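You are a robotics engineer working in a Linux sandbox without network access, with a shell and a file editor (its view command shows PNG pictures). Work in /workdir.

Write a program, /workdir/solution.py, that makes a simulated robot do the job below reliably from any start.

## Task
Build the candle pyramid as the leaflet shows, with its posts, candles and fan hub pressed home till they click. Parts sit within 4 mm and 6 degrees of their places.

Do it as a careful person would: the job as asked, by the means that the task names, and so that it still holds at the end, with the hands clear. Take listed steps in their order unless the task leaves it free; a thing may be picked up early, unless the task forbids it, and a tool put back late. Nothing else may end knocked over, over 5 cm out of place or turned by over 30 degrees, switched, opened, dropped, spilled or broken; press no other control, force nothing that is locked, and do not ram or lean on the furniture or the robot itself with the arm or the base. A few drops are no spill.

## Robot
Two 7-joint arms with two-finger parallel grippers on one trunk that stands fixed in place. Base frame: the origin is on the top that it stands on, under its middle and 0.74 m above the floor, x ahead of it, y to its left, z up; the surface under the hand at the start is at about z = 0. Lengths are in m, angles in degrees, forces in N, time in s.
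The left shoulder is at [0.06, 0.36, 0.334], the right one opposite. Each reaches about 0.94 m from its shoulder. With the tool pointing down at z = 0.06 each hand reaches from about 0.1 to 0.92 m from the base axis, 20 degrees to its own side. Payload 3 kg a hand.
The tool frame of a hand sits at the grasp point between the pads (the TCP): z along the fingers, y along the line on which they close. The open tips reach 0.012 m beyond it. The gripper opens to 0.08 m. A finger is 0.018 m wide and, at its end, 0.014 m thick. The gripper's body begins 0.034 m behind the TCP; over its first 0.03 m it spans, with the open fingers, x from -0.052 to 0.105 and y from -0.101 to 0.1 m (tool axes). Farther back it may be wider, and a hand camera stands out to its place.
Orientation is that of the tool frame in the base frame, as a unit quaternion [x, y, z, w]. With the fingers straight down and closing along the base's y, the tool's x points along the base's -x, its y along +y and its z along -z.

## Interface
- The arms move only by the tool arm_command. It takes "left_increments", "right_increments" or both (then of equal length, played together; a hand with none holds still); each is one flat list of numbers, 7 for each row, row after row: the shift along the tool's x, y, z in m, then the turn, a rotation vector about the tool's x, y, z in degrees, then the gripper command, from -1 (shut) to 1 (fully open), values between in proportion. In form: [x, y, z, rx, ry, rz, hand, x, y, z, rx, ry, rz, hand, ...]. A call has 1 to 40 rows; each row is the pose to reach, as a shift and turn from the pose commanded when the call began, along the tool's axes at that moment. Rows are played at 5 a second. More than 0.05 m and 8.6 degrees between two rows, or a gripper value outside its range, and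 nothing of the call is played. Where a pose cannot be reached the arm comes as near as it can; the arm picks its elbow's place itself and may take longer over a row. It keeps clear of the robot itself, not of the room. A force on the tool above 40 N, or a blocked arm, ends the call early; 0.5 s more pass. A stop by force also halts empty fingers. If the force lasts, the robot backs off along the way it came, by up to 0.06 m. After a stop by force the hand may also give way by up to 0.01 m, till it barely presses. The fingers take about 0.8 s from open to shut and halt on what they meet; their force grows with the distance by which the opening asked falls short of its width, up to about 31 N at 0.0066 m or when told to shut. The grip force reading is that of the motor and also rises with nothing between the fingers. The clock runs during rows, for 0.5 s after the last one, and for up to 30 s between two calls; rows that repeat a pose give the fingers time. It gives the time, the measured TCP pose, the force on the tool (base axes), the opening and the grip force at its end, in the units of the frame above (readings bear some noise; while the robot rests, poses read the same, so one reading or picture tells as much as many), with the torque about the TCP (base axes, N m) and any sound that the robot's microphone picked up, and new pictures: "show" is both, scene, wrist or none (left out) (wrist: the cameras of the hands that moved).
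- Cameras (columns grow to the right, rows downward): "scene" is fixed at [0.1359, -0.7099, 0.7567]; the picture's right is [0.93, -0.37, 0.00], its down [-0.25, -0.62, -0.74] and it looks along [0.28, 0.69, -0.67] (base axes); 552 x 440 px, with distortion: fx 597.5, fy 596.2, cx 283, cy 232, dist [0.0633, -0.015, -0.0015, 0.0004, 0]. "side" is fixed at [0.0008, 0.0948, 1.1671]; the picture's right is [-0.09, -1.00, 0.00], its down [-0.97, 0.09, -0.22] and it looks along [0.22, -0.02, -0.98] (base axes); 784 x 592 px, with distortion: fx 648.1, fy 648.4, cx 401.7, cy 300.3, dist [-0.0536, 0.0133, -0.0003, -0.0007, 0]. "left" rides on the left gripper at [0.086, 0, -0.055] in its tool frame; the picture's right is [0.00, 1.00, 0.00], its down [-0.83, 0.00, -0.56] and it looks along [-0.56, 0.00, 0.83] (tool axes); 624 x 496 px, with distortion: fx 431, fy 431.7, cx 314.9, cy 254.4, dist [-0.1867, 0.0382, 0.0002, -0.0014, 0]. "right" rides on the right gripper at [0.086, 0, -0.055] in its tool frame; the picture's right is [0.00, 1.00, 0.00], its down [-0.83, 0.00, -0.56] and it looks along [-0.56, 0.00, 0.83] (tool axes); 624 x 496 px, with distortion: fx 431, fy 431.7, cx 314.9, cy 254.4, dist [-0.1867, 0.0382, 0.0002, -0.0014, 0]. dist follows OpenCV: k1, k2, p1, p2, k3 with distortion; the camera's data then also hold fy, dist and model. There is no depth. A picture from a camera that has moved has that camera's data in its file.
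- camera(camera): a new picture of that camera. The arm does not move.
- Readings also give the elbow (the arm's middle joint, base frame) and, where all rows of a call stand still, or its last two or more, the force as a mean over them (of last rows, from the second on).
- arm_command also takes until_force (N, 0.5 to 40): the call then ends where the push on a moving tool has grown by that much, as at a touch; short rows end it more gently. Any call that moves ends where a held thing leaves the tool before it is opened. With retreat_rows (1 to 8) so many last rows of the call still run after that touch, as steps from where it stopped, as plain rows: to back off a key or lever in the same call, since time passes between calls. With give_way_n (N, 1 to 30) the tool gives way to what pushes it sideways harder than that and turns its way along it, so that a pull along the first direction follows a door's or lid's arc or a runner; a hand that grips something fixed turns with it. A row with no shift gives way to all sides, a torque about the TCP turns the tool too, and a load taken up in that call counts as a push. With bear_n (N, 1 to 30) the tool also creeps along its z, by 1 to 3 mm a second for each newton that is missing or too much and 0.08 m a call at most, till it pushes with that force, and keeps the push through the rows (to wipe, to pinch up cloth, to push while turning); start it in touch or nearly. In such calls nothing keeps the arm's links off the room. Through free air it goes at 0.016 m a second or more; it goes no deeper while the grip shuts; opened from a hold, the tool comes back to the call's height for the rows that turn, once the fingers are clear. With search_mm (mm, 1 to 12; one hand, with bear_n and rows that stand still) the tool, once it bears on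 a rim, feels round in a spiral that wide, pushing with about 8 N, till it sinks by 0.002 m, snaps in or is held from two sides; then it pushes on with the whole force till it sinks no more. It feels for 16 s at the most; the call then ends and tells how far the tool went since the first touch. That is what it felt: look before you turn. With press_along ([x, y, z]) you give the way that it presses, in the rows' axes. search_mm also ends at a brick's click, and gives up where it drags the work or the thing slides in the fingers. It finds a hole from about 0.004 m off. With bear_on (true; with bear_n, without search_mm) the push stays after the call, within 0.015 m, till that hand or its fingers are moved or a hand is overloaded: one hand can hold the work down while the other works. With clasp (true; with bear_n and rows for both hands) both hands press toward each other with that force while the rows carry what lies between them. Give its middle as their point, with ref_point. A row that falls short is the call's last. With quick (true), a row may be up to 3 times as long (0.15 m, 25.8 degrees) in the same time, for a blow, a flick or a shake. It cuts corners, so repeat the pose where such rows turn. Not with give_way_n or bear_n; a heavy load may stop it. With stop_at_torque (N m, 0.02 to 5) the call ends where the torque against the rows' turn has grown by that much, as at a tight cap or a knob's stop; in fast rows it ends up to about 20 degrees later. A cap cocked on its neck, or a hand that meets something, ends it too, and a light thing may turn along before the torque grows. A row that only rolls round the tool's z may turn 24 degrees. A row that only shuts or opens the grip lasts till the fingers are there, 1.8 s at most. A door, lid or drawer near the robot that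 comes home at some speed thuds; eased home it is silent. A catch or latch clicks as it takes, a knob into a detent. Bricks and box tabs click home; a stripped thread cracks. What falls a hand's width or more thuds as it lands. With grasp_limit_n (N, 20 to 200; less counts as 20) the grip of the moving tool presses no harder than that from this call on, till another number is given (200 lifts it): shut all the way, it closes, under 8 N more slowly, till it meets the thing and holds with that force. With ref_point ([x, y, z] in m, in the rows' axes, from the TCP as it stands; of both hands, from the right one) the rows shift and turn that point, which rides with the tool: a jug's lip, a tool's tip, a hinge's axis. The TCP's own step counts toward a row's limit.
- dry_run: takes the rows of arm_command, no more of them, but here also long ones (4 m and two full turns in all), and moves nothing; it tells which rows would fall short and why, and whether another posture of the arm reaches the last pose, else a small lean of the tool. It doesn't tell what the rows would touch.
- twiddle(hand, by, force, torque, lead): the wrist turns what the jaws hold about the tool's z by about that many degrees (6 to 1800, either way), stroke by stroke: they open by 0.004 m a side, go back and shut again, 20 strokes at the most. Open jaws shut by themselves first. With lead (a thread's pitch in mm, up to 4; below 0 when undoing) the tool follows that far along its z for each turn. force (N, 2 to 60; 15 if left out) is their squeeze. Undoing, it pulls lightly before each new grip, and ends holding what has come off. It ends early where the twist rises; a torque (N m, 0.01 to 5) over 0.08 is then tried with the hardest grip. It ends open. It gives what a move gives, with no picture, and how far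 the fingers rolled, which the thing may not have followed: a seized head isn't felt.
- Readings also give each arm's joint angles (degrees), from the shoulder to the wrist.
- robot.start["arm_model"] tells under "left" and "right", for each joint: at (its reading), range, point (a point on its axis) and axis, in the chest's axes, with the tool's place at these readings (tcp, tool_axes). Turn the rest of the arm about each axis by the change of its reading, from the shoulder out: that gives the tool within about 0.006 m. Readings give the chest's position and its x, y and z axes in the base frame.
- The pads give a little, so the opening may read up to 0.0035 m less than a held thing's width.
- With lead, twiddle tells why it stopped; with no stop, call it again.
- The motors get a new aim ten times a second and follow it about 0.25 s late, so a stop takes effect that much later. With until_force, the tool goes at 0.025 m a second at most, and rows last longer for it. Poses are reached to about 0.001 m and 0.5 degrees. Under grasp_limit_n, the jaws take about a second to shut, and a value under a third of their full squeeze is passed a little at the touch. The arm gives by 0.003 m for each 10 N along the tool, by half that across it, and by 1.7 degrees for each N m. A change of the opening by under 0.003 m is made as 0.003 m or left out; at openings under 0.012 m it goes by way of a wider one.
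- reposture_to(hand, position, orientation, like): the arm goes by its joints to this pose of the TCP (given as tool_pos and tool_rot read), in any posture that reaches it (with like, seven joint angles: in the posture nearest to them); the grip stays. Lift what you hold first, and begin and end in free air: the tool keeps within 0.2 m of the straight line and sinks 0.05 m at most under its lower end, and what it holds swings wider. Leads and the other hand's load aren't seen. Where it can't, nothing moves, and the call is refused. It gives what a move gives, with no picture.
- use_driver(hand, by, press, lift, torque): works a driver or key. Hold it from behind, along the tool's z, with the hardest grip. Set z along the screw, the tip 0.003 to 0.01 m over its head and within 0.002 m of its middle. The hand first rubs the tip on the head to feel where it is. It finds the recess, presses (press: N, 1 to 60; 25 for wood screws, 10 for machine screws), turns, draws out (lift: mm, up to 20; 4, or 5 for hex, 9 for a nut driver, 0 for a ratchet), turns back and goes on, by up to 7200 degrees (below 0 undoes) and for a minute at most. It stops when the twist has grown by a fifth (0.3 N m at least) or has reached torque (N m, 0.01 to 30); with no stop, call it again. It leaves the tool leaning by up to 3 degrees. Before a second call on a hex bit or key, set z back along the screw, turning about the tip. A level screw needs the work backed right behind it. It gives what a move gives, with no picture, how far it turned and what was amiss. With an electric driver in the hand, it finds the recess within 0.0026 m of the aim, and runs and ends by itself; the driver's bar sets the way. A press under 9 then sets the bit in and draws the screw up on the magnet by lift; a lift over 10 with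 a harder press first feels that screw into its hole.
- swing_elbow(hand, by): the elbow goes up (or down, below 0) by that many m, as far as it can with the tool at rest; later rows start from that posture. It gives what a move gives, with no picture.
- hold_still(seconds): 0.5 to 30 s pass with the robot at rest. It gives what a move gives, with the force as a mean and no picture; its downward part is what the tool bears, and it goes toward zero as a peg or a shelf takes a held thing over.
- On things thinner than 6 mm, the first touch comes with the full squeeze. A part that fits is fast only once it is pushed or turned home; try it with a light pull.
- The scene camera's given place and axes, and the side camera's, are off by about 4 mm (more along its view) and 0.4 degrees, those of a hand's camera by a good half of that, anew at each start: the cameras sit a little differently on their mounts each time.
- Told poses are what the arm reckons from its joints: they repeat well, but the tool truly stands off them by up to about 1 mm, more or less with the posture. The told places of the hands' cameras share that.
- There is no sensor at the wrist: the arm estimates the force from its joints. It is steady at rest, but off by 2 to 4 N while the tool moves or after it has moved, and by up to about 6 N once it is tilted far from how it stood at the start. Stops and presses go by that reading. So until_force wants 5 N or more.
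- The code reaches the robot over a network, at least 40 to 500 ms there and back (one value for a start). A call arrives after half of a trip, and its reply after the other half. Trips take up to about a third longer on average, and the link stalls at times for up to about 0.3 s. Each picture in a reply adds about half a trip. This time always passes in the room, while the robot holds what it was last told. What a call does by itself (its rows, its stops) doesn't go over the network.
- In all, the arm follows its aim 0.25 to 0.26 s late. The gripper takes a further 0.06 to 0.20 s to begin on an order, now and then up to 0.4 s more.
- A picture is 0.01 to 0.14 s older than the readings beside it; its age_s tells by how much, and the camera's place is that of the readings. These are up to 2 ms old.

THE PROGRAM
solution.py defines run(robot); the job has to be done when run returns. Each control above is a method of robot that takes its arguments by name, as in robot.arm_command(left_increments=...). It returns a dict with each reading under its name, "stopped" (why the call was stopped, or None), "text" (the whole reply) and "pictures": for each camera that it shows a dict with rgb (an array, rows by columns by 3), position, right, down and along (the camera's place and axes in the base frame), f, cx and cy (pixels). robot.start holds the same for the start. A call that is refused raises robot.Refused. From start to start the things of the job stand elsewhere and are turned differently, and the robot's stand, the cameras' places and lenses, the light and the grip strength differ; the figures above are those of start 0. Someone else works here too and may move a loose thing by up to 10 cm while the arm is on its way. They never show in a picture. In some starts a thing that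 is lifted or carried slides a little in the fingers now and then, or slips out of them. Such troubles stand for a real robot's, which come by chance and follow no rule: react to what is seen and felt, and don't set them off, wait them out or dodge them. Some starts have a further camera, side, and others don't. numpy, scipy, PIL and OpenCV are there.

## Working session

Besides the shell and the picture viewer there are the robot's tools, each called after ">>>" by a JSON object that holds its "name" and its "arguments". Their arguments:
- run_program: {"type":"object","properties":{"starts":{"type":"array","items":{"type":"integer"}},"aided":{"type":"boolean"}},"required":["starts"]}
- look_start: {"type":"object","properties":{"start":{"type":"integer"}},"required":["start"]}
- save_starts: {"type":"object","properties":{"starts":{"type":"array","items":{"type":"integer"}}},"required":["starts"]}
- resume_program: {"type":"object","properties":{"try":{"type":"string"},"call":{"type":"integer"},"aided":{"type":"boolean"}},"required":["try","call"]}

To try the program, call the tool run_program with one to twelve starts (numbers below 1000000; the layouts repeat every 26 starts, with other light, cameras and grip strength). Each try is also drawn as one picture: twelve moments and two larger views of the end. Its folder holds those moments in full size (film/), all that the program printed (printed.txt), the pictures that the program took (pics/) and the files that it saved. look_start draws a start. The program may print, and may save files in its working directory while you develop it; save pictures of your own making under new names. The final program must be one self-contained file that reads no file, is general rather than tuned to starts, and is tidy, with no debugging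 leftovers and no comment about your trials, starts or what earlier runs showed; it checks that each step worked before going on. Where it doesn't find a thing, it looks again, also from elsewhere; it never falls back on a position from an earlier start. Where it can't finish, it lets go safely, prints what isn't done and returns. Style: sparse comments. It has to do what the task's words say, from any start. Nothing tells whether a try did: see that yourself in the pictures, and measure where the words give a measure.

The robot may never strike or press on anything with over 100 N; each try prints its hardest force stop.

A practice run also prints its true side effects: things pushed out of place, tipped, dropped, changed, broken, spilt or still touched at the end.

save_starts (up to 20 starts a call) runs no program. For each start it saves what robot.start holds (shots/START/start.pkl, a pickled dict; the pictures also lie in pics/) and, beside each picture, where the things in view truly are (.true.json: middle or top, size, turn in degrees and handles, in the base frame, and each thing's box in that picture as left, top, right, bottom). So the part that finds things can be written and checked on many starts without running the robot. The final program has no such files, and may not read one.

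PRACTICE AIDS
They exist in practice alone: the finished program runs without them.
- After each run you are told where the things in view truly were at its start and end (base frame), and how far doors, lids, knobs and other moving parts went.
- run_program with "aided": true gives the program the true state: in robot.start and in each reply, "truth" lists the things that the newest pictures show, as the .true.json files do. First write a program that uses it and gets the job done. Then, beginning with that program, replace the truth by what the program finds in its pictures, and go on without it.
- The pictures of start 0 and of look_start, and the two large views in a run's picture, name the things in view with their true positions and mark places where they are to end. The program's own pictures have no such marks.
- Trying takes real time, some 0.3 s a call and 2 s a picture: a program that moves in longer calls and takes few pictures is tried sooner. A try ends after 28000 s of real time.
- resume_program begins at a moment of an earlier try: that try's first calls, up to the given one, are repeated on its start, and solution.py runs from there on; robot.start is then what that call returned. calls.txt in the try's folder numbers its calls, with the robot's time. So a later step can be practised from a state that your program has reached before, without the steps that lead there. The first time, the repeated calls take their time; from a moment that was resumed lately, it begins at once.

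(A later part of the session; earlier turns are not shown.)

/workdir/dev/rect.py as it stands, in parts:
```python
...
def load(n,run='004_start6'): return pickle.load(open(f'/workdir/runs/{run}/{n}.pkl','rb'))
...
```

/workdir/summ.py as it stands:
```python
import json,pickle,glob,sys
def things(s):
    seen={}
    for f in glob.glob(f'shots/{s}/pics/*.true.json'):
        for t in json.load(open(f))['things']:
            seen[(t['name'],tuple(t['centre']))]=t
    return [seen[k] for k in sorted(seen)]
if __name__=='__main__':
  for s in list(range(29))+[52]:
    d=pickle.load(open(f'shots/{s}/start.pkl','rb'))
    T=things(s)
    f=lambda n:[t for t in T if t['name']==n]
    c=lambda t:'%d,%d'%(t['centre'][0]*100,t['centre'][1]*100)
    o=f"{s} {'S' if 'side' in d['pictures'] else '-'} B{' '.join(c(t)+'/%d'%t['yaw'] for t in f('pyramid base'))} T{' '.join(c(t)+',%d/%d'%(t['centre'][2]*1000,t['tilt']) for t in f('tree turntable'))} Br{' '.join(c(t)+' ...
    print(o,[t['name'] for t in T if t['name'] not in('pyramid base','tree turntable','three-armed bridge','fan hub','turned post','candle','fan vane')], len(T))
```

```bash
cd /workdir && cat src/c_vision.py; cat dev/ed.py dev/lg.sh dev/around.sh dev/st.py dev/mkres.py
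```

```text
# ---------------------------------------------------------------- pictures

MOUNT = rigid(np.c_[(0, 1, 0), unit((-0.8269, 0, -0.5623)), unit((-0.5623, 0, 0.8269))], (0.0857, 0, -0.0543))


@dataclass
class Lens:
    """What is learnt about one camera: how it sits on its mount and how it renders the table's colour."""
    offset: np.ndarray = field(default_factory=lambda: np.eye(4))
    table: np.ndarray = None

    def learn_table(self, shots):
        tones = np.vstack([shot.tones[:360:4, ::4].reshape(-1, 3) for shot in shots])
        tones = tones[tones[:, 0] > np.percentile(tones[:, 0], 30)]
        counts, a, b = np.histogram2d(*tones[:, 1:].T, 100, [(-0.3, 0.5), (-0.2, 0.6)])
        i, j = np.unravel_index(ndimage.gaussian_filter(counts, (2, 4)).argmax(), counts.shape)
        self.table = np.median(tones[norm(tones[:, 1:] - (a[i], b[j])) < 0.05], axis=0).astype(np.float32)


class Shot:
    def __init__(self, picture, lens):
        self.rgb, self.lens = picture["rgb"], lens
        axes = np.c_[picture["right"], picture["down"], picture["along"]]
        self.told = rigid(Rotation.from_matrix(axes).as_matrix(), picture["position"])
        self.tool = self.told @ inv(MOUNT)
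        self.focal = np.array([picture["f"], picture.get("fy", picture["f"])])
        self.centre = np.array([picture["cx"], picture["cy"]])
        self.dist = np.array(picture.get("dist", np.zeros(5)), float)
        self.size = np.array(self.rgb.shape[1::-1])
        self.blockers, self.balls = [], np.zeros((0, 4))

    @property
    def pose(self):
        return self.told @ self.lens.offset

    @property
    def eye(self):
        return self.pose[:3, 3]

    def project(self, points):
        pose = self.pose
        local = (points - pose[:3, 3]) @ pose[:3, :3]
        depth = np.maximum(local[..., 2], 1e-4)
        x, y = np.clip(local[..., 0] / depth, -2, 2), np.clip(local[..., 1] / depth, -2, 2)
        k1, k2, p1, p2, k3 = self.dist
        r2 = x * x + y * y
        gain = 1 + r2 * (k1 + r2 * (k2 + r2 * k3))
        return self.centre + self.focal * np.stack([x * gain + 2 * p1 * x * y + p2 * (r2 + 2 * x * x),
                                                    y * gain + p1 * (r2 + 2 * y * y) + 2 * p2 * x * y], -1)

    def frames(self, pixels, margin=3):
        return ((pixels > margin) & (pixels < self.size - 1 - margin)).all(-1)

    @cached_property
    def tones(self):
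        """Log brightness and the two log colour ratios, which shading leaves alone."""
        r, g, b = cv2.split(np.log(cv2.GaussianBlur(self.rgb.astype(np.float32), (0, 0), 0.7) + 12))
        return np.dstack([(r + 2 * g + b) / 4, r - g, g - b])

    @cached_property
    def signal(self):
        """Colour channels scaled to their grain, in which edges are looked for."""
        r, g, b = cv2.split(cv2.GaussianBlur(self.rgb.astype(np.float32), (0, 0), 0.6))
        channels = np.dstack([(r + 2 * g + b) / 4, r - g, (r + g) / 2 - b])
        grain = np.median(np.abs(channels[2:] - channels[:-2]), axis=(0, 1))
        return channels / np.hypot(grain, (1.5, 0.7, 0.9)).astype(np.float32)

    @cached_property
    def paints(self):
        """For each pixel, how likely it shows each of the paints."""
        light, a, b = cv2.split(self.tones - self.lens.table)
        odds = np.dstack([(1 + (((a - a0) / da) ** 2 + ((b - b0) / db) ** 2) / 6) ** -4
                          for a0, b0, da, db in COLOURS.values()])
        odds[..., PAINTS.index("white")] *= light > -0.6
        odds /= odds.sum(-1, keepdims=True) + 0.02
        return np.dstack([odds, np.clip(-2 * light - 1.2, 0, 1), np.ones_like(light)])

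    def open_view(self, blockers):
        """A mask of the pixels that show neither the robot nor any of the given shapes."""
        mask = np.ones(self.rgb.shape[:2], np.float32)
        solids = [apply(pose, hull) for shape, pose in [*blockers, *self.blockers] for hull in shape.hulls]
        round_ = unit(np.random.default_rng(0).normal(size=(80, 3)))
        for points in solids + [ball[:3] + 1.1 * ball[3] * round_ for ball in self.balls]:
            points = points[unit(points - self.eye) @ self.pose[:3, 2] > 0.3]
            if len(points) > 2:
                cv2.fillConvexPoly(mask, cv2.convexHull(self.project(points).round().astype(np.int32)), 0)
        return cv2.erode(mask, np.ones((3, 3)), borderValue=0)


def sample(image, pixels):
    pixels = np.asarray(pixels, np.float32)
    return cv2.remap(image, pixels[..., 0], pixels[..., 1], cv2.INTER_LINEAR, borderMode=cv2.BORDER_REPLICATE)


def shaded(balls, eye, points):
    """Which lines of sight from the eye to the points pass through one of the balls."""
    rays, centres = points - eye, balls[:, :3] - eye
    share = np.clip(rays @ centres.T / dot(rays, rays)[:, None], 0, 1)
    return (norm(share[..., None] * rays[:, None] - centres) < balls[:, 3]).any(1)


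def paint_at(shot, pixels, paints):
    column, row = np.moveaxis(np.clip(pixels.round().astype(int), 0, shot.size - 1), -1, 0)
    return shot.paints[row, column, paints]


# ---------------------------------------------------------------- fitting shapes to edges

def outline(shape, pose, shot, blockers):
    """Points of the shape's edges that the shot should show, with their pixels, normals, weights and paints."""
    points, tangents, first, second, paints = shape.edges
    eye = apply(inv(pose), shot.eye)
    front_a, front_b = (((eye - points) * normals).sum(1) > 0 for normals in (first, second))
    bend = (first * second).sum(1)
    rim = (front_a != front_b) & (front_a | (bend > -0.99))
    keep = np.flatnonzero(rim | (front_a & front_b & (bend < 0.3)))
    placed = apply(pose, points[keep])
    keep = keep[shot.frames(shot.project(placed)) & ~shaded(shot.balls, shot.eye, placed)]
    outward = unit(first[keep] + second[keep])
    clear = np.where(bend[keep, None] < -0.99, 2.2 * first[keep], 0.3 * outward) * MM
    seen = ~shape.hides(eye, points[keep] + clear, -0.05 * MM)
    keep, outward = keep[seen], outward[seen]
    for other, where in [*blockers, *shot.blockers]:
        seen = ~other.hides(apply(inv(where), shot.eye), apply(inv(where) @ pose, points[keep]), 0.6 * MM)
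        keep, outward = keep[seen], outward[seen]
    pixels, ahead, beside = (shot.project(apply(pose, points[keep] + step))
                             for step in (0, tangents[keep], outward * 0.2 * MM))
    normals = unit(ahead - pixels)[:, ::-1] * (1, -1)
    normals *= np.where(((beside - pixels) * normals).sum(1) < 0, -1, 1)[:, None]
    weights = np.minimum(norm(ahead - pixels) / 3, 1) * np.where(rim[keep], 1, 0.4)
    return apply(pose, points[keep]), pixels, normals, weights, paints[keep]


class Scan:
    """Edge strength along the normals of a shape's outline, and how the outline moves with the shape."""

    def __init__(self, shape, pose, shots, frame, reach, blockers=()):
        self.step = 0.5 if reach <= 8 else 1.0
        self.offsets = np.arange(-reach, reach + self.step / 2, self.step)
        parts = [self.along_normals(shot, frame, *outline(shape, pose, shot, blockers)) for shot in shots]
        self.owner = np.concatenate([np.full(len(part[0]), k) for k, part in enumerate(parts)])
        self.weights, self.slope, self.support, self.motion, self.lens_motion = map(np.concatenate, zip(*parts))

    def along_normals(self, shot, frame, points, pixels, normals, weights, paints):
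        if not len(points):
            return weights, *np.zeros((2, 0, len(self.offsets))), *np.zeros((2, 0, 6))
        lines = pixels[:, None] + normals[:, None] * self.offsets[:, None]
        across, along = normals[:, None], normals[:, None, ::-1] * (1, -1)
        change = sum(sample(shot.signal, lines + k * along + across * 0.75)
                     - sample(shot.signal, lines + k * along - across * 0.75) for k in (-1.5, 0, 1.5)) / 3
        drift = sample(shot.signal, lines + along * 1.5) - sample(shot.signal, lines - along * 1.5)
        slope = norm(change)
        support = slope ** 2 / (slope ** 2 + 2 * norm(drift) ** 2 + 16)
        support *= (slope / (ndimage.maximum_filter1d(slope, int(4 / self.step) + 1) + 1e-6)) ** 2
        support *= 0.3 + 0.7 * paint_at(shot, lines - across * 2, paints[:, None])
        gradient = np.stack([((shot.project(points + 1e-4 * axis) - pixels) * normals).sum(1) / 1e-4
                             for axis in np.eye(3)], 1)
        own, lens = (np.c_[gradient @ f[:3, :3], np.cross(points - f[:3, 3], gradient) @ f[:3, :3]]
                     for f in (frame, shot.pose))
        return weights, slope, support, own, -lens

    def search(self, start, spread):
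        """The best twist within the spread, by sampling ever more narrowly round the best samples."""
        rng = np.random.default_rng(0)
        rows = rng.permutation(len(self.weights))[:350]
        motion, weights = self.motion[rows] * spread / self.step, self.weights[rows] / self.weights[rows].sum()
        samples = rng.normal(size=(1500, 6)) * rng.uniform(0.2, 1.3, (1500, 1))
        for blur in np.geomspace(len(self.offsets) / 14, 1.0, 6):
            support = np.pad(ndimage.gaussian_filter1d(self.support[rows], blur), ((0, 0), (1, 1)))
            columns = np.clip((samples @ motion.T + support.shape[1] / 2).astype(int), 0, support.shape[1] - 1)
            score = support[np.arange(len(rows)), columns] @ weights
            score *= np.exp(-0.006 * ((samples + start / spread) ** 2).sum(1))
            best = samples[np.argsort(-score)[:40]]
            a, b, c = rng.integers(0, 40, (3, 700))
            samples = np.r_[best, best[a // 2] + rng.uniform(0.1, 0.8, (700, 1)) * (best[b] - best[c])]
        return best[0] * spread

    def matches(self, expected, width):
        """For each normal, the offset of the likeliest edge near the expected one, and its support."""
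        left, middle, right = self.slope[:, :-2], self.slope[:, 1:-1], self.slope[:, 2:]
        peak = (middle > left) & (middle >= right)
        offsets = self.offsets[1:-1] + peak * self.step * (left - right) / (2 * (left - 2 * middle + right) - 1e-9)
        score = peak * self.support[:, 1:-1] * np.exp(-0.5 * ((offsets - expected[:, None]) / width) ** 2)
        pick = np.arange(len(score)), score.argmax(1)
        return offsets[pick], score[pick]

    def solve(self, motion, start, spread, widths):
        twist = np.zeros(len(spread))
        for width in widths:
            offsets, support = self.matches(motion @ twist, width)
            weighted = motion.T * (self.weights * support * 0.5)
            twist = np.linalg.solve(weighted @ motion + np.diag(spread ** -2.0),
                                    weighted @ offsets - start / spread ** 2)
        return twist


@dataclass
class Fit:
    pose: np.ndarray
    quality: float = 0.0
    per_shot: tuple = (0.0,)
    evidence: float = 0.0  # grows with the length of the outline that is found


def leeway(xy, z, tilt, yaw):
    """Standard deviations, given in millimetres and degrees, as a twist."""
    return np.r_[np.array([xy, xy, z]) * MM, np.radians([tilt, tilt, yaw])]


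def fit(shape, pose, shots, spread, frame=None, reaches=(24, 8), blockers=()):
    """Refines a pose, known to the spread in the frame's axes, until the shape's edges lie on the pictures'."""
    if frame is None:
        frame = shift(*apply(pose, shape.middle))
    twist, moved = np.zeros(6), pose
    if not shots:
        return Fit(pose)
    for reach in (*reaches, 4, 3):
        scan = Scan(shape, moved, shots, frame @ shift(*twist[:3]), reach, blockers)
        if scan.weights.sum() < 8:
            return Fit(pose, 0.0, (0.0,) * len(shots))
        if reach > 4:
            step = scan.search(twist, spread * min(1, reach / reaches[0]))
        else:
            step = scan.solve(scan.motion, twist, spread, (2, 1.5, 1, 1) if reach == 4 else (1, 0.8, 0.8))
        twist = twist + step
        moved = frame @ from_twist(twist) @ inv(frame) @ pose
    support = scan.matches(scan.motion @ step, 1.2)[1] * scan.weights
    per_shot = [support[scan.owner == k].sum() / max(scan.weights[scan.owner == k].sum(), 8) for k in range(len(shots))]
    return Fit(moved, support.sum() / scan.weights.sum(), tuple(per_shot), support.sum() - 0.25 * scan.weights.sum())


def calibrate(lens, base, shots, blockers=()):
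    """Finds the camera's true seat on its mount from several views of the base; returns the base's fit."""
    shape = SHAPES["base"]
    seen = [fit(shape, base, [shot], leeway(5, 4, 0.5, 2), blockers=blockers) for shot in shots]
    good = [(shot, inv(shot.pose) @ found.pose) for shot, found in zip(shots, seen) if found.quality > 0.35]
    if len(good) < 3:
        return Fit(base)
    spread = np.r_[leeway(20, 0.4, 0.03, 10), leeway(3, 3, 0.3, 0.3)]
    shots, before, rows, gaps = [shot for shot, _ in good], lens.offset, [], []
    for shot, relative in good:
        turned = shot.pose[:3, :3]
        rows.append(np.c_[np.eye(3), -turned] / MM)
        gaps.append(((shot.pose @ relative)[:3, 3] - base[:3, 3]) / MM)
    rough = np.linalg.lstsq(np.vstack([*rows, np.diag(1 / spread[[0, 1, 2, 6, 7, 8]])]),
                            np.r_[np.concatenate(gaps), np.zeros(6)], rcond=None)[0]
    lens.offset = before @ shift(*rough[3:])
    pose = rigid(righted(good[0][0].pose @ good[0][1])[:3, :3], base[:3, 3] + rough[:3])
    for reach, widths in ((8, (4, 3, 2)), (4, (2, 1.5, 1)), (3, (1, 0.8, 0.8))):
        frame = shift(*pose[:3, 3])
        scan = Scan(shape, pose, shots, frame, reach, blockers)
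        start = np.r_[0, 0, pose[2, 3], np.cross(UP, pose[:3, 2]), to_twist(lens.offset)]
        step = scan.solve(np.c_[scan.motion, scan.lens_motion], start, spread, widths)
        pose, lens.offset = frame @ from_twist(step[:6]) @ inv(frame) @ pose, lens.offset @ from_twist(step[6:])
    return fit(shape, pose, shots, leeway(1, 0.1, 0.01, 1), reaches=(), blockers=blockers)
def sub(f,a,b):
    f='/workdir/src/'+f; s=open(f).read(); assert s.count(a)==1,(f,a,s.count(a)); open(f,'w').write(s.replace(a,b))
def span(f,a,b,new):
    f='/workdir/src/'+f; s=open(f).read(); i=s.index(a); j=s.index(b,i+1) if b else len(s); open(f,'w').write(s[:i]+new+s[j:])
#!/bin/bash
# lg.sh RUN [from_t] [to_t]
d=$(ls -d /workdir/runs/*_start$1 /workdir/runs/$1 2>/dev/null | tail -1)
awk -v a=${2:-0} -v b=${3:-99999} '$1>=a && $1<=b' $d/log.txt | sed -E 's/ +/ /g; s/\[ /[/g; s/ \]/]/g; s/arm_command stopped in //; s/\((left|right) hand\): the force on the tool changed by as.* heard/FORCE/; s/-?0\.( |\])/0\1/g' | cut -c1-170
#!/bin/bash
# around.sh RUN PATTERN BEFORE AFTER [NTH]
dev/lg.sh $1 | grep -v " snap [0-9]" > /tmp/l.txt; n=$(grep -n "$2" /tmp/l.txt | sed -n "${5:-1}p" | cut -d: -f1); sed -n "$((n-$3)),$((n+$4))p" /tmp/l.txt | cut -c1-150
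import sys; sys.path.insert(0,'/workdir/dev')
from viz import *
class Fake:
    def __init__(s,st): s.start=pickle.load(open(f'/workdir/shots/{st%26}/start.pkl','rb'))
def state(run,call):
    S=ld(run,'states'); c=max(k for k in S if k<=call); st=S[c]
    room=Room(Fake(int(run.split('start')[1]))); room.floor=0; room.reply=dict(st['reply'])
    if os.path.exists(f'/workdir/runs/{run}/fence.pkl'): room.fence,room.bare=ld(run,'fence')
    room.things=[Thing(k,p,None,d,l,tr) for k,p,s,d,l,tr in st['things']]
    for t,row in zip(room.things,st['things']): t.seat=None if row[2] is None else room.things[row[2]]
    for a,(off,tab,aim,op,load,hold) in zip(room.arms,st['arms']):
        a.lens.offset,a.lens.table,a.aim,a.opening,a.hold=off,tab,aim,op,hold; a.load=None if load is None else room.things[load]
    return room
def setq(arm,q):
    arm.room.reply[arm.hand+'_joint angles']=np.degrees(q); p=arm.chain.tool(q); arm.aim=p
    arm.room.reply[arm.hand+'_tool_pos']=p[:3,3]; arm.room.reply[arm.hand+'_tool_rot']=Rotation.from_matrix(p[:3,:3]).as_quat()
# mkres.py RUN CALL : writes dev/res.py with the room state at the last advance() before my call number CALL
import sys,base64; sys.path.insert(0,'/workdir/dev')
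from viz import *
run=rundir(sys.argv[1]); S=ld(run,'states'); c=max(k for k in S if k<=int(sys.argv[2])); st=S[c]
ref=sum(1 for l in open(f'/workdir/runs/{run}/log.txt') if 'REFUSED' in l and int(l.split()[1][1:])<=c)
f,b=ld(run,'fence'); blob=base64.b64encode(pickle.dumps((st['things'],st['arms'],f.astype('f4'),b))).decode()
open('/workdir/dev/res.py','w').write(f'''
import base64
def survey(room):
    things, arms, room.fence, room.bare = pickle.loads(base64.b64decode("{blob}"))
    room.floor = 0; room.things = [Thing(k, p, None, d, l, tr) for k, p, s, d, l, tr in things]
    for t, row in zip(room.things, things): t.seat = None if row[2] is None else room.things[row[2]]
    for a, (off, tab, aim, op, load, hold) in zip(room.arms, arms):
        a.lens.offset, a.lens.table, a.aim, a.opening, a.hold = off, tab, aim, op, hold; a.load = None if load is None else room.things[load]; a.anchor = hold; a.hold_seen = True; a.errand = a.load and Choice(5, None, a, None, final_places(room, a.load.kind)[0], final_places(room, a.load.kind))
    pickle.dump((room.fence, room.bare), open('fence.pkl', 'wb'))
''')
print(run,'resume at call',c-ref,'t',st['reply']['t'],open(f'/workdir/runs/{run}/calls.txt').read().splitlines()[c-ref-1])
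```

```bash
cd /workdir && for r in 022_start104 022_start114 022_start120 022_start127; do echo == $r; dev/lg.sh $r | grep -E "SETBACK|END|TEXT" | cut -c1-130; done; python - <<'E'
import pickle
s=pickle.load(open('shots/0/start.pkl','rb'))
print(s['arm_model']['left']['range']); print(s['arm_model']['right']['range'])
E
```

```text
== 022_start104
 201.4 c88 SETBACK the turntable slipped out of the fingers
 820.1 c343 SETBACK the vane slipped out of the fingers
1043.9 c450 TEXT , [0.0, 0.0, 1.0]] stops so far: 1, the hardest at 40 N stopped in row 1 (left hand): the force on the tool passe
1045.2 c451 TEXT , [0.0, 0.0, 1.0]] stops so far: 1, the hardest at 40 N
1130.5 c500 TEXT , [0.0, 0.0, 1.0]] stops so far: 1, the hardest at 40 N stopped in row 13 (left hand): the force on the tool chan
1135.3 c501 SETBACK the vane was not reached, as the hand met something
1167.8 c522 SETBACK the vane was not reached, as the hand met something
1204.7 c543 SETBACK the vane was not reached, as the hand met something
1270.2 c580 END cpu 304 ['t', 'b', 'h', 'c', 'c', 'c', 'p', 'p', 'p', 'v', 'v', 'v', 'v', 'v', 'v']
== 022_start114
 288.8 c136 SETBACK the left arm was held up on its way to [0.3 0 0.4]
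 292.6 c138 SETBACK the turntable slipped out of the fingers
 346.4 c166 SETBACK the turntable is not where it was
 388.4 c188 SETBACK the turntable slid in the fingers
 392.0 c191 SETBACK the base is not where it was
 445.6 c222 SETBACK the rack is not where it was
 474.2 c234 SETBACK the rack is not where it was
 508.9 c250 SETBACK the turntable was laid down, since it could not be fitted as it was held
 551.8 c275 SETBACK the hub was not reached, as the hand met something
 586.0 c293 SETBACK the turntable slid in the fingers
 602.0 c301 SETBACK the turntable was laid down, since it could not be fitted as it was held
 605.4 c302 END cpu 114 []
== 022_start120
 971.3 c349 SETBACK the vane slid in the fingers
 996.0 c360 SETBACK the vane slid in the fingers
1019.7 c368 SETBACK the vane was laid down, since it could not be fitted as it was held
1187.9 c440 SETBACK the left arm was held up on its way to [0.2 -0.3 0.1]
1228.0 c456 SETBACK the vane was not reached, as the hand met something
1304.5 c488 SETBACK the left arm was held up on its way to [0.2 -0.3 0.1]
1356.7 c507 SETBACK the right arm was held up on its way to [0.2 -0.4 0.1]
1411.9 c526 SETBACK the vane was not reached, as the hand met something
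1488.0 c558 SETBACK the left arm was held up on its way to [0.2 -0.3 0.1]
1540.0 c575 SETBACK the vane was not reached, as the hand met something
1614.3 c608 SETBACK the left arm was held up on its way to [0.2 -0.3 0.1]
1732.8 c662 SETBACK the right arm was held up on its way to [0.2 -0.4 0.1]
1771.6 c678 SETBACK the right arm was held up on its way to [0.2 -0.4 0.1]
1811.5 c694 SETBACK the right arm was held up on its way to [0.2 -0.4 0.1]
1851.0 c712 SETBACK the left arm was held up on its way to [0.2 -0.3 0.1]
1897.7 c732 SETBACK the vane was not reached, as the hand met something
1936.8 c751 SETBACK the right arm was held up on its way to [0.2 -0.3 0.1]
1977.3 c767 SETBACK the right arm was held up on its way to [0.2 -0.4 0.1]
2021.0 c785 SETBACK the left arm was held up on its way to [0.2 -0.3 0.1]
2073.1 c804 SETBACK the right arm was held up on its way to [0.2 -0.4 0.1]
2118.3 c820 SETBACK the right arm was held up on its way to [0.2 -0.4 0.1]
2164.5 c838 SETBACK the left arm was held up on its way to [0.2 -0.3 0.1]
2204.4 c854 SETBACK the right arm was held up on its way to [0.2 -0.3 0.1]
2295.7 c890 END cpu 590 ['t', 'b', 'h', 'c', 'c', 'c', 'p', 'p', 'p', 'v', 'v', 'v', 'v', 'v', 'v']
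== 022_start127
1186.8 c514 SETBACK the right arm was held up on its way to [0.2 -0.4 0.1]
1227.1 c543 SETBACK the right arm was held up on its way to [0.2 -0.4 0.1]
1260.4 c560 SETBACK the right arm was held up on its way to [0.2 -0.4 0.1]
1341.9 c600 END cpu 321 ['t', 'b', 'h', 'c', 'c', 'c', 'p', 'p', 'p', 'v', 'v', 'v', 'v', 'v', 'v']
[[-164.0, 164.0], [-99.0, 99.0], [-164.0, 164.0], [6.0, 174.0], [-164.0, 164.0], [-33.0, 179.0], [-209.0, 119.0]]
[[-164.0, 164.0], [-99.0, 99.0], [-164.0, 164.0], [6.0, 174.0], [-164.0, 164.0], [-33.0, 179.0], [-209.0, 119.0]]
```

```bash
cd /workdir && for r in 022_start114 022_start120 022_start127; do echo == $r; grep REFUSED runs/$r/log.txt | sed -E 's/ +/ /g' | awk '{ $3="";$4=""; print }' | sed -E 's/(.{60}).*(\[.*\])/\1 \2/' | awk 'NR%4==1' | head -14; done
```

```text
== 022_start114
235.2 c111   it found no way there; nothing moved [ -9.1 -7.5 12.5 147.5 54.1 28.9 -16.7]
== 022_start120
686.3 c243   it found no way there; nothing moved [ 0.4 -34.4 51.2 145. -142.3 -18.6 -190. ]
1180.3 c436   it found no way there; nothing moved [ 48.2 47.2 26.1 103.4 -34.4 12.3 -9. ]
1297.8 c484   it found no way there; nothing moved [ 50.5 46.3 23.4 103.3 -44.8 11.4 16. ]
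1348.4 c504   it found no way there; nothing moved [ 42.2 5. -60.6 166.4 -149. -15.6 -153. ]
1482.9 c556   it found no way there; nothing moved [ 48.2 47.1 26.1 103.4 -34.4 12.2 -9. ]
1609.5 c606   it found no way there; nothing moved [ 50.6 46.3 23.3 103.4 -44.8 11.3 16. ]
1666.3 c635   it found no way there; nothing moved [ 51.6 -5.9 4.2 125.9 2.2 39.8 -8.4]
1758.6 c671   it found no way there; nothing moved [ 40.6 4.9 -59. 166.4 -149. -15.6 -153. ]
1801.0 c689   it found no way there; nothing moved [ 45.3 9.3 -59.6 163.6 -149.3 -19.3 -162. ]
1843.8 c708   it found no way there; nothing moved [ 48.1 47.1 26.1 103.5 -34.4 12.1 -9. ]
1891.6 c728   it found no way there; nothing moved [ 48. 9.8 -62.7 163.9 -147.8 -19.5 16. ]
1964.1 c760   it found no way there; nothing moved [ 37.9 4.5 -55.4 166.1 -151.2 -15.5 30. ]
2012.4 c779   it found no way there; nothing moved [ 50.3 46.5 23.7 103.2 -44.9 11.7 16. ]
2062.6 c799   it found no way there; nothing moved [ 46.3 9.3 -60.5 163.6 -149.3 -19.3 -162. ]
== 022_start127
1175.5 c497   it found no way there; nothing moved [ 5.5 0.8 -39.7 167.5 -152.3 -12.9 -113. ]
1179.4 c503   it found no way there; nothing moved [ -19. -4.1 -13.4 167.4 -155.7 -17.5 -107.3]
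1182.4 c509   it found no way there; nothing moved [ -18.3 -3.1 -15. 167.6 -153.6 -16.5 -110.3]
1216.6 c527   it found no way there; nothing moved [ -23.3 -4. -9.4 167.3 -155.8 -17.5 -107.6]
1219.7 c533   it found no way there; nothing moved [ -33.1 -5.2 0.4 167.2 -155.7 -19. -107.5]
1222.8 c539   it found no way there; nothing moved [ -32.8 -4.7 -0.4 167.3 -154.8 -18.5 -109. ]
1253.6 c557   it found no way there; nothing moved [ 45.4 4.5 -20.5 169.1 139. -15.4 15. ]
```

```bash
cd /workdir && dev/lg.sh 022_start120 1140 2300 | grep -E "TAKE|SETBACK|inspect" | cut -c1-150 | awk '/inspect/{if(!i++)print;next}{print}'; dev/lg.sh 022_start120 2204 2300 | grep -E "snap"; grep -h -A3 "dry_run" runs/*/calls.txt | head -10; ls dev
```

```text
1158.5 c426 f146 inspect vane [115, 116] q0.63 d [0.6 -0.4 0.3 2.5 0.7 1.1] -> [241.1 -364.4 10.9] [104.4 10.6 -31.]
1158.5 c426 take TAKE vane left cost 6.7 grasp [7.5 -5.1 15.] [-16.7 27.1 -149.3] open 41 to hub
1187.9 c440 SETBACK the left arm was held up on its way to [0.2 -0.3 0.1]
1203.3 c446 take TAKE vane right cost 4.3 grasp [6.4 -2.2 16.5] [175. 14.2 160.4] open 28 to hub
1228.0 c456 SETBACK the vane was not reached, as the hand met something
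1273.3 c474 take TAKE vane left cost 7.2 grasp [7.9 -4.3 15.5] [-4.5 19.9 -149.] open 36 to hub
1304.5 c488 SETBACK the left arm was held up on its way to [0.2 -0.3 0.1]
1326.8 c495 take TAKE vane right cost 7.3 grasp [6.4 -3.4 16.] [-7.6 -13. -149.2] open 30 to hub
1356.7 c507 SETBACK the right arm was held up on its way to [0.2 -0.4 0.1]
1379.9 c516 take TAKE vane right cost 5.0 grasp [6.4 -2.3 16.5] [175. 14.2 160.2] open 28 to hub
1411.9 c526 SETBACK the vane was not reached, as the hand met something
1456.0 c544 take TAKE vane left cost 7.5 grasp [7.5 -5.1 15.] [-17.1 26.8 -150.3] open 41 to hub
1488.0 c558 SETBACK the left arm was held up on its way to [0.2 -0.3 0.1]
1509.7 c565 take TAKE vane right cost 5.7 grasp [6.4 -2.3 16.5] [175. 14.2 160.2] open 28 to hub
1540.0 c575 SETBACK the vane was not reached, as the hand met something
1585.2 c594 take TAKE vane left cost 7.9 grasp [7.9 -4.3 15.5] [-4.5 19.9 -149.2] open 36 to hub
1614.3 c608 SETBACK the left arm was held up on its way to [0.2 -0.3 0.1]
1631.8 c615 take TAKE vane right cost 5.8 grasp [6.4 -1.7 16.7] [-171.7 18.7 160.5] open 33 to hub
1702.2 c651 take TAKE vane right cost 7.9 grasp [6.4 -3.5 15.9] [172.2 12.8 148.3] open 30 to hub
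1732.8 c662 SETBACK the right arm was held up on its way to [0.2 -0.4 0.1]
1741.1 c666 take TAKE vane right cost 7.9 grasp [6.4 -3.4 16.] [-7.6 -13. -149.2] open 30 to hub
1771.6 c678 SETBACK the right arm was held up on its way to [0.2 -0.4 0.1]
1780.6 c682 take TAKE vane right cost 8.0 grasp [6.4 -2.9 16.3] [4.5 -19.9 -149.1] open 36 to hub
1811.5 c694 SETBACK the right arm was held up on its way to [0.2 -0.4 0.1]
1820.3 c698 take TAKE vane left cost 8.1 grasp [7.5 -5.1 15.] [-17.2 26.8 -150.4] open 41 to hub
1851.0 c712 SETBACK the left arm was held up on its way to [0.2 -0.3 0.1]
1868.0 c719 take TAKE vane right cost 8.6 grasp [6.4 -2.9 16.3] [-175.6 19.9 148.9] open 36 to hub
1897.7 c732 SETBACK the vane was not reached, as the hand met something
1916.0 c742 take TAKE vane right cost 8.5 grasp [7.2 -3.5 16.1] [0 0 -150.1] open 30 to hub
1936.8 c751 SETBACK the right arm was held up on its way to [0.2 -0.3 0.1]
1944.6 c755 take TAKE vane right cost 8.6 grasp [6.4 -3.4 16.] [172.4 13. 149.3] open 30 to hub
1977.3 c767 SETBACK the right arm was held up on its way to [0.2 -0.4 0.1]
1987.2 c771 take TAKE vane left cost 8.6 grasp [7.9 -4.3 15.5] [-4.5 19.9 -149.1] open 36 to hub
2021.0 c785 SETBACK the left arm was held up on its way to [0.2 -0.3 0.1]
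2038.4 c792 take TAKE vane right cost 8.7 grasp [6.4 -2.9 16.3] [4.5 -19.9 -149.] open 36 to hub
2073.1 c804 SETBACK the right arm was held up on its way to [0.2 -0.4 0.1]
2083.4 c808 take TAKE vane right cost 8.7 grasp [6.4 -3.4 16.] [-7.6 -13. -149.2] open 30 to hub
2118.3 c820 SETBACK the right arm was held up on its way to [0.2 -0.4 0.1]
2128.0 c824 take TAKE vane left cost 8.8 grasp [7.5 -5.1 15.1] [-17.2 26.8 -150.5] open 41 to hub
2164.5 c838 SETBACK the left arm was held up on its way to [0.2 -0.3 0.1]
2181.8 c845 take TAKE vane right cost 9.2 grasp [7.2 -3.5 16.1] [0 0 -150.2] open 30 to hub
2204.4 c854 SETBACK the right arm was held up on its way to [0.2 -0.3 0.1]
2212.5 c858 take TAKE vane right cost 9.2 grasp [6.1 -2.5 16.5] [17.2 -26.8 -150.5] open 41 to hub
2209.6 c856 snap 174 r res [-0.1 0.4 0.3 0.1 0.2 0.1] q [12 10 -6 148 5 71 1]
2212.5 c858 snap 175 r res [-0.1 -0.8 1. 0.1 0.3 -0.1] q [-16 16 -24 156 35 74 -19]
2233.4 c863 snap 176 r res [0.9 -0.1 0.4 0.1 0 0.1] q [-57 16 68 162 145 -23 -88]
2243.0 c868 snap 177 r res [1.4 0.1 0 0 0 -0.1] q [-54 17 66 164 141 -21 -81]
2256.9 c874 snap 178 r res [0.9 0.1 0.7 0.2 -0.1 -0.1] q [24 -11 26 137 19 50 103]
2262.9 c877 snap 179 r res [0.2 -0.2 -0.1 0.1 0.1 0.1] q [24 -5 27 140 18 41 102]
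2272.6 c881 snap 180 r res [0.6 -0.7 0.7 0.2 -0.1 0.1] q [24 -11 26 138 19 50 102]
2283.7 c886 snap 181 l res [-0.4 0 0.3 0 -0.2 0] q [32 -17 15 120 4 85 1]
2287.4 c888 snap 182 l res [0 0.2 -0.1 -0.1 0 0.1] q [37 10 18 91 -14 102 -70]
196 324.3 s dry_run
197 326.6 s arm_command
198 328.6 s arm_command
199 328.8 s camera
--
6 10.3 s dry_run
7 13.5 s arm_command
8 15.6 s arm_command
9 17.2 s reposture_to
10 17.6 s dry_run
around.sh
ba.py
e1.py
e2.py
e3.py
e4.py
e5.py
e6.py
e7.py
e8.py
e9.py
ed.py
hooks.py
lg.sh
lint.py
mkres.py
mont.py
offs.py
optpost.py
optshape.py
prof.py
rect.py
res.py
rooms
sol.py
st.py
t1.py
t2.py
t_hold.py
t_plan.py
t_survey.py
t_sv.py
t_why.py
top.py
tri.py
vballs.py
vchart.py
vf.py
vi.py
viz.py
x0.py
x1.py
xlib.py
```

```bash
cd /workdir && cat dev/t_plan.py dev/t_why.py; cat dev/viz.py | head -60; python summ.py 2>/dev/null | head -40
```

```text
from st import *
def room_of(L):
    room=Room(Fake(L)); room.things=[]; room.floor=0; T=truth(L)
    for k,p,seat in pickle.load(open(f'/workdir/dev/rooms/{L}.pkl','rb')):
        t=Thing(k,p,seat and room.the(seat))
        if k=='vane' and not seat:
            _,c,yaw,tilt=min((x for x in T if x[0]==k),key=lambda x:norm(x[1]-t.middle))
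            if tilt in(32,150):
                p=turn('z',yaw)@(resting('vane',10.8,-30) if tilt==32 else resting('vane',5.4,150)); t.pose=shift(*(t.middle-apply(p,t.shape.middle))[:2])@p
        room.things.append(t)
    g=np.array([(x,y,0) for x in np.arange(.05,.8,.042) for y in np.arange(-.55,.55,.042)])+(0,room.the('base').pose[1,3],0); room.bare=g[np.minimum(norm(g-(.04,.36,0)),norm(g-(.04,-.36,0)))>.17]
    for a in room.arms: setq(a,PARKED)
    return room
def go(arm,pose,q):
    g=arm.chain.nearest(pose,q); t=time.time(); r=g is not None and arm.route(g)
    if g is not None: setq(arm,g)
    return '' if r and time.time()-t<3 else '(slow)' if r else '(NOWAY)'
def tell(c,kind):
    G=c.grasp.shut; pitch=np.degrees(np.arctan2(-G[2,0],-G[2,2]))
    return ' %s%.1f'%(c.arm.hand[0],c.cost)+('/%d'%round(pitch) if abs(pitch)>1 else '')+('r' if kind=='vane' and G[1,1]>0 else '')
if __name__=='__main__':
  for L in ([int(a) for a in sys.argv[1:]] or sorted(int(f.split('/')[-1][:-4]) for f in glob.glob('/workdir/dev/rooms/*.pkl'))):
    room=room_of(L); t=time.time(); o=''
    for kind in PARTS:
        o+=' |'+kind[:2]
        while any(not x.done for x in room.all(kind)):
            th,pl=(h,[]) if kind=='turntable' and (h:=hemmed_in(room)) else next_pair(room,kind); c=plan_fetch(room,th,pl); arm=c.arm
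            if arm is None or len(th.tried)>5: o+=' NONE'; room.things.remove(th); continue
            o+=tell(c,th.kind); o+=go(arm.other,arm.other.chain.tool(PARKED),PARKED); room.reply[arm.hand+'_gripper_width']=c.grasp.opening
            tool=th.pose@c.grasp.offered; o+=go(arm,tool@shift(z=-APPROACH),c.joints); q=arm.chain.nearest(shift(z=LIFT)@tool,arm.joints); setq(arm,q)
            arm.load,arm.hold=th,inv(c.grasp.shut); room.reply[arm.hand+'_gripper_width']=PARTS[th.kind].width*MM
            p=Planner(arm,th).to_put(arm.hold,[c.place]); o+=go(arm,shift(z=hover_height(c.place))@c.place.pose@c.grasp.shut,p.joints); arm.load=None
            th.pose,th.seat=c.place.pose,c.place.seat; th.done=th.seat is room.the(PARTS[kind].seat)
            if not th.done: o+='>'; th.tried+=[np.eye(4)]*2
    print(L,'%.0fs'%(time.time()-t),o,flush=True)
from t_plan import *
def built(L,upto):
    room=room_of(L)
    for kind,part in PARTS.items():
        if kind==upto: return room
        for th,slot in zip(room.all(kind),part.slots): th.seat=room.the(part.seat); th.pose=th.seat.pose@slot; th.done=True
if __name__=='__main__':
  for a in sys.argv[1:]:
    L,kind=a.split(':'); room=built(int(L),kind); part=PARTS[kind]; print('==',a,'base',ps(room.the('base').pose),'leaflet',ps(room.the('leaflet').pose))
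    th=room.all(kind)[0]; G=[g for g in grasps(th)]
    for slot in part.slots:
        pl=free_places(room,kind,room.the(part.seat),[slot]); o=''
        for arm in room.arms:
            P=Planner(arm,th); c,g=min(((g.cost+P.to_put(inv(g.shut),pl).cost,g) for g in G if g.cost<6),key=lambda x:x[0]); o+=' %s %.1f (g %.1f)'%(arm.hand[0],c,g.cost)
        print('hole',pl[0].pose[:2,3],o)
    for th in room.all(kind):
        o=''
        for arm in room.arms:
            P=Planner(arm,th); best=(np.inf,0)
            for g in grasps(th):
                if g.cost<best[0]: best=min(best,(g.cost+P.to_take(g)[0],g.cost))
            o+=' %s %.1f (g %.1f)'%(arm.hand[0],*best)
        print('part',ps(th.pose),o)
import sys; sys.path.insert(0,'/workdir/dev')
from sol import *
import sol,pickle,time
np.set_printoptions(precision=2,suppress=True,linewidth=170)
def ld(run,n): return pickle.load(open(f'/workdir/runs/{run}/{n}.pkl','rb'))
def overlay(shot,items,size=480,pad=12,blockers=(),full=False):
    px=[outline(sh,po,shot,blockers)[1] for sh,po in items]; allp=np.vstack(px)
    if full or not len(allp): c=shot.size/2; r=shot.size[0]/2
    else: lo,hi=allp.min(0),allp.max(0); c=(lo+hi)/2; r=(hi-lo).max()/2+pad
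    s=size/2/r; M=np.array([[-s,0,size/2+s*c[0]],[0,-s,size/2+s*c[1]]])
    im=cv2.warpAffine(np.ascontiguousarray(shot.rgb[:,:,::-1]),M,(size,size),flags=cv2.INTER_CUBIC)
    for k,p in enumerate(px):
        for u,v in p@M[:,:2].T+M[:,2]: cv2.circle(im,(int(u*16),int(v*16)),14,[(255,0,0),(0,255,0),(255,255,0),(255,0,255)][k%4],-1,cv2.LINE_AA,4)
    return im
def sheet(ims,c=4,name='m'):
    ims=list(ims)
    c=min(c,len(ims))
    while len(ims)%c: ims.append(ims[0]*0)
    cv2.imwrite(f'/workdir/v/{name}.png',np.vstack([np.hstack(ims[i:i+c]) for i in range(0,len(ims),c)]))
def ps(p): return f"{p[:3,3]*1000} ypr {Rotation.from_matrix(p[:3,:3]).as_euler('ZYX',degrees=True)}"
def tw(p): t=to_twist(p); return np.r_[t[:3]*1000,np.degrees(t[3:])]
def survey(run):
    L={h:Lens() for h in HANDS}; out=[]
    for d in ld(run,'survey'):
        s=Shot(d,L[d['hand']]); s.balls=d['balls']; s.blockers=[(fingers_shape(round(d['width']*1000)),s.tool)]; s.hand=d['hand']; out.append(s)
    return out
import glob
sys.path.insert(0,'/workdir'); 
import os; os.chdir('/workdir')
from summ import things as _things
NAMES={'pyramid base':'base','tree turntable':'turntable','three-armed bridge':'bridge','fan hub':'hub','turned post':'post','candle':'candle','fan vane':'vane'}
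def truth(start): return [(NAMES[t['name']],np.array(t['centre']),t['yaw'],t['tilt']) for t in _things(start%26)]
def surveys(): return [(f.split('/')[-2],int(f.split('start')[1].split('/')[0])) for f in sorted(glob.glob('/workdir/runs/*/survey.pkl'))]
def rundir(run): return sorted(glob.glob(f'/workdir/runs/{run}' if '_' in run else f'/workdir/runs/*_start{run}'))[-1].split('/')[-1]
def shot_of(run,n):
    d=ld(run,'s%03d'%n); d['rgb']=cv2.imdecode(d['rgb'],1)
    s=Shot(d,Lens(d['offset'],d['table'])); s.balls=d['balls']; s.blockers=[(fingers_shape(round(d['width']*1000)),s.tool)]; s.hand=d['hand']; s.n=n; s.truth=d['truth']; s.width=d['width']; s.joints=d.get('joints')
    return s
def shape_of(name):
    if isinstance(name,str): return SHAPES[name]
    sh=Shape()
    for k,p in name: sh.join(SHAPES[k],p)
    return sh
def fit_of(run,k):
    f=dict(ld(run,'fits')[k]); f['name']=f['shape']; f['shape']=shape_of(f['shape']); f['shots']=[shot_of(run,n) for n in f['shots']]; f['blockers']=[(shape_of(a),b) for a,b in f['blockers']]
    return f
def refit(f,**k):
    a=dict(shape=f['shape'],pose=f['pose'],shots=f['shots'],spread=f['spread'],frame=f['frame'],reaches=f['reaches'],blockers=f['blockers']); a.update(k); return fit(**a)
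def label(im,t): cv2.putText(im,t,(4,16),0,.5,(0,0,0),3); cv2.putText(im,t,(4,16),0,.5,(255,255,255),1); return im
0 S B37,10/-88 T13,9,100/0 Br41,52/0 H25,-8/0 P34,32/[] V16,-5 22,-26 35,-7 47,-31 47,-22 54,-7 [] 16
1 S B39,5/-91 T21,18,100/0 Br44,53/0 H16,2/0 P37,30/[] V20,-28 29,-20 35,-13 43,-33 46,-13 54,-30 [] 16
2 S B38,0/-90 T46,25,90/27 Br35,37/0 H22,-18/0 P28,19/[] V16,-6 34,-36 38,-21(30/2) 45,-21(30/2) 46,-34(20/29) 54,-24 [] 16
3 S B40,1/-97 T21,26,100/0 Br42,48/0 H15,3/0 P38,25/[] V18,-18 23,-33 30,-20 33,-36 48,-33 54,-19 [] 16
4 S B44,7/90 T75,-9,100/0 Br53,-40/0 H71,5/0 P48,-20/[] V29,29 34,40 41,47 45,26 62,40 66,26 [] 16
5 S B48,5/114 T40,-23,104/0 Br31,-41/0 H68,0/0 P47,-21/[] V31,29 37,45 47,35(30/2) 63,37 66,25 69,14 [] 16
6 S B44,5/86 T73,-5,100/0 Br38,-42/0 H63,8/0 P47,-20/[] V25,38 32,26(30/2) 46,28(30/2) 47,45 63,18 64,39 [] 16
7 S B34,0/-86 T33,20,104/0 Br34,42/0 H20,-21/0 P25,20/[] V17,-5 30,-36 38,-33(30/2) 39,-19 52,-37 52,-17 [] 16
8 S B36,3/-6 T45,25,104/0 Br35,46/0 H23,-16/0 P37,24/[] V15,-12 31,-36 31,-21(30/2) 38,-21(30/2) 41,-40 47,-19 [] 16
9 S B59,-7/-170 T46,-28,104/0 Br58,-47/0 H62,14/0 P54,-28/[] V29,19 36,32 45,11 46,28(30/2) 53,28(30/2) 59,29 [] 16
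10 S B34,0/-89 T47,24,90/27 Br30,48/0 H15,-22/0 P26,25/[] V14,2 26,-39 27,-26(21/20) 38,-17 51,-42 54,-22 [] 16
11 S B39,1/-2 T43,22,104/0 Br25,41/0 H17,-25/0 P35,23/[] V16,-4 27,-41 38,-17 43,-37(30/2) 50,-17 55,-35 [] 16
12 S B28,48/92 T33,68,104/0 Br58,92/0 H28,32/0 P25,69/[] V21,19 28,12 36,17(30/2) 49,25(9/150) 52,11 55,23 [] 16
13 S B36,11/-173 T37,36,104/0 Br50,54/0 H18,-24/0 P29,34/[] V19,-7 30,-32 42,-18 46,-6(30/2) 54,-26 60,-10 [] 16
14 S B34,1/-90 T15,19,100/0 Br35,46/0 H17,-15/0 P36,21/[] V24,-32 37,-34(30/2) 40,-16 44,-34(30/2) 52,-40 54,-21 [] 16
15 S B52,2/-13 T48,-21,104/0 Br55,-40/0 H45,41/0 P56,-21/[] V31,31 31,44 39,26(30/2) 49,21 56,46 64,34 [] 16
16 S B36,0/-94 T37,38,90/27 Br30,47/0 H10,-8/0 P24,24/[] V22,-32 24,-18 33,-33 45,-19 48,-42 54,-25 [] 16
17 S B35,0/-89 T34,21,104/0 Br55,39/0 H12,0/0 P27,24/[] V20,-24 29,-34 30,-21 39,-16 51,-39 54,-24 [] 16
18 S B49,-5/90 T51,-38,90/27 Br40,-47/0 H69,-8/0 P63,-26/[] V32,28 34,11 43,32 50,11 62,27 64,11 [] 16
19 S B31,0/4 T28,20,104/0 Br25,39/0 H14,-18/0 P20,20/[] V11,0 19,-42 30,-44 43,-19 48,-41 50,-26 [] 16
20 S B38,-8/82 T48,26,100/0 Br33,29/0 H45,-25/0 P35,12/[] V15,-17 20,-42 28,-30(30/2) 30,-42(30/2) 45,-52 54,-37 [] 16
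21 S B38,2/-85 T18,22,100/0 Br36,44/0 H11,-12/0 P34,22/[] V20,-31 28,-35 31,-21(30/2) 38,-21(30/2) 51,-36 52,-17 [] 16
22 S B48,5/85 T61,-12,100/0 Br68,-28/0 H31,26/0 P46,-16/[] V33,37 42,25 45,44 53,40(30/2) 63,3 64,36 [] 16
23 S B38,0/-92 T39,25,104/0 Br45,44/0 H15,10/0 P31,30/[] V14,-16 17,-25 26,-37(20/24) 37,-16 45,-41 52,-17 [] 16
24 S B36,10/-90 T18,24,100/0 Br46,60/0 H18,6/0 P37,30/[] V18,-12 22,-27 31,-22(30/2) 46,-31 48,-7 54,-19 [] 16
25 S B51,6/87 T47,-15,104/0 Br41,-37/0 H79,12/0 P55,-16/[] V31,34 36,46 41,28(30/2) 54,48 66,31 69,5 [] 16
26 S B37,10/-88 T13,9,100/0 Br41,52/0 H25,-8/0 P34,32/[] V16,-5 22,-26 35,-7 47,-31 47,-22 54,-7 [] 16
27 S B39,5/-91 T21,18,100/0 Br44,53/0 H16,2/0 P37,30/[] V20,-28 29,-20 35,-13 43,-33 46,-13 54,-30 [] 16
28 S B38,0/-90 T46,25,90/27 Br35,37/0 H22,-18/0 P28,19/[] V16,-6 34,-36 38,-21(30/2) 45,-21(30/2) 46,-34(20/29) 54,-24 [] 16
52 S B37,10/-88 T13,9,100/0 Br41,52/0 H25,-8/0 P34,32/[] V16,-5 22,-26 35,-7 47,-31 47,-22 54,-7 [] 16
```

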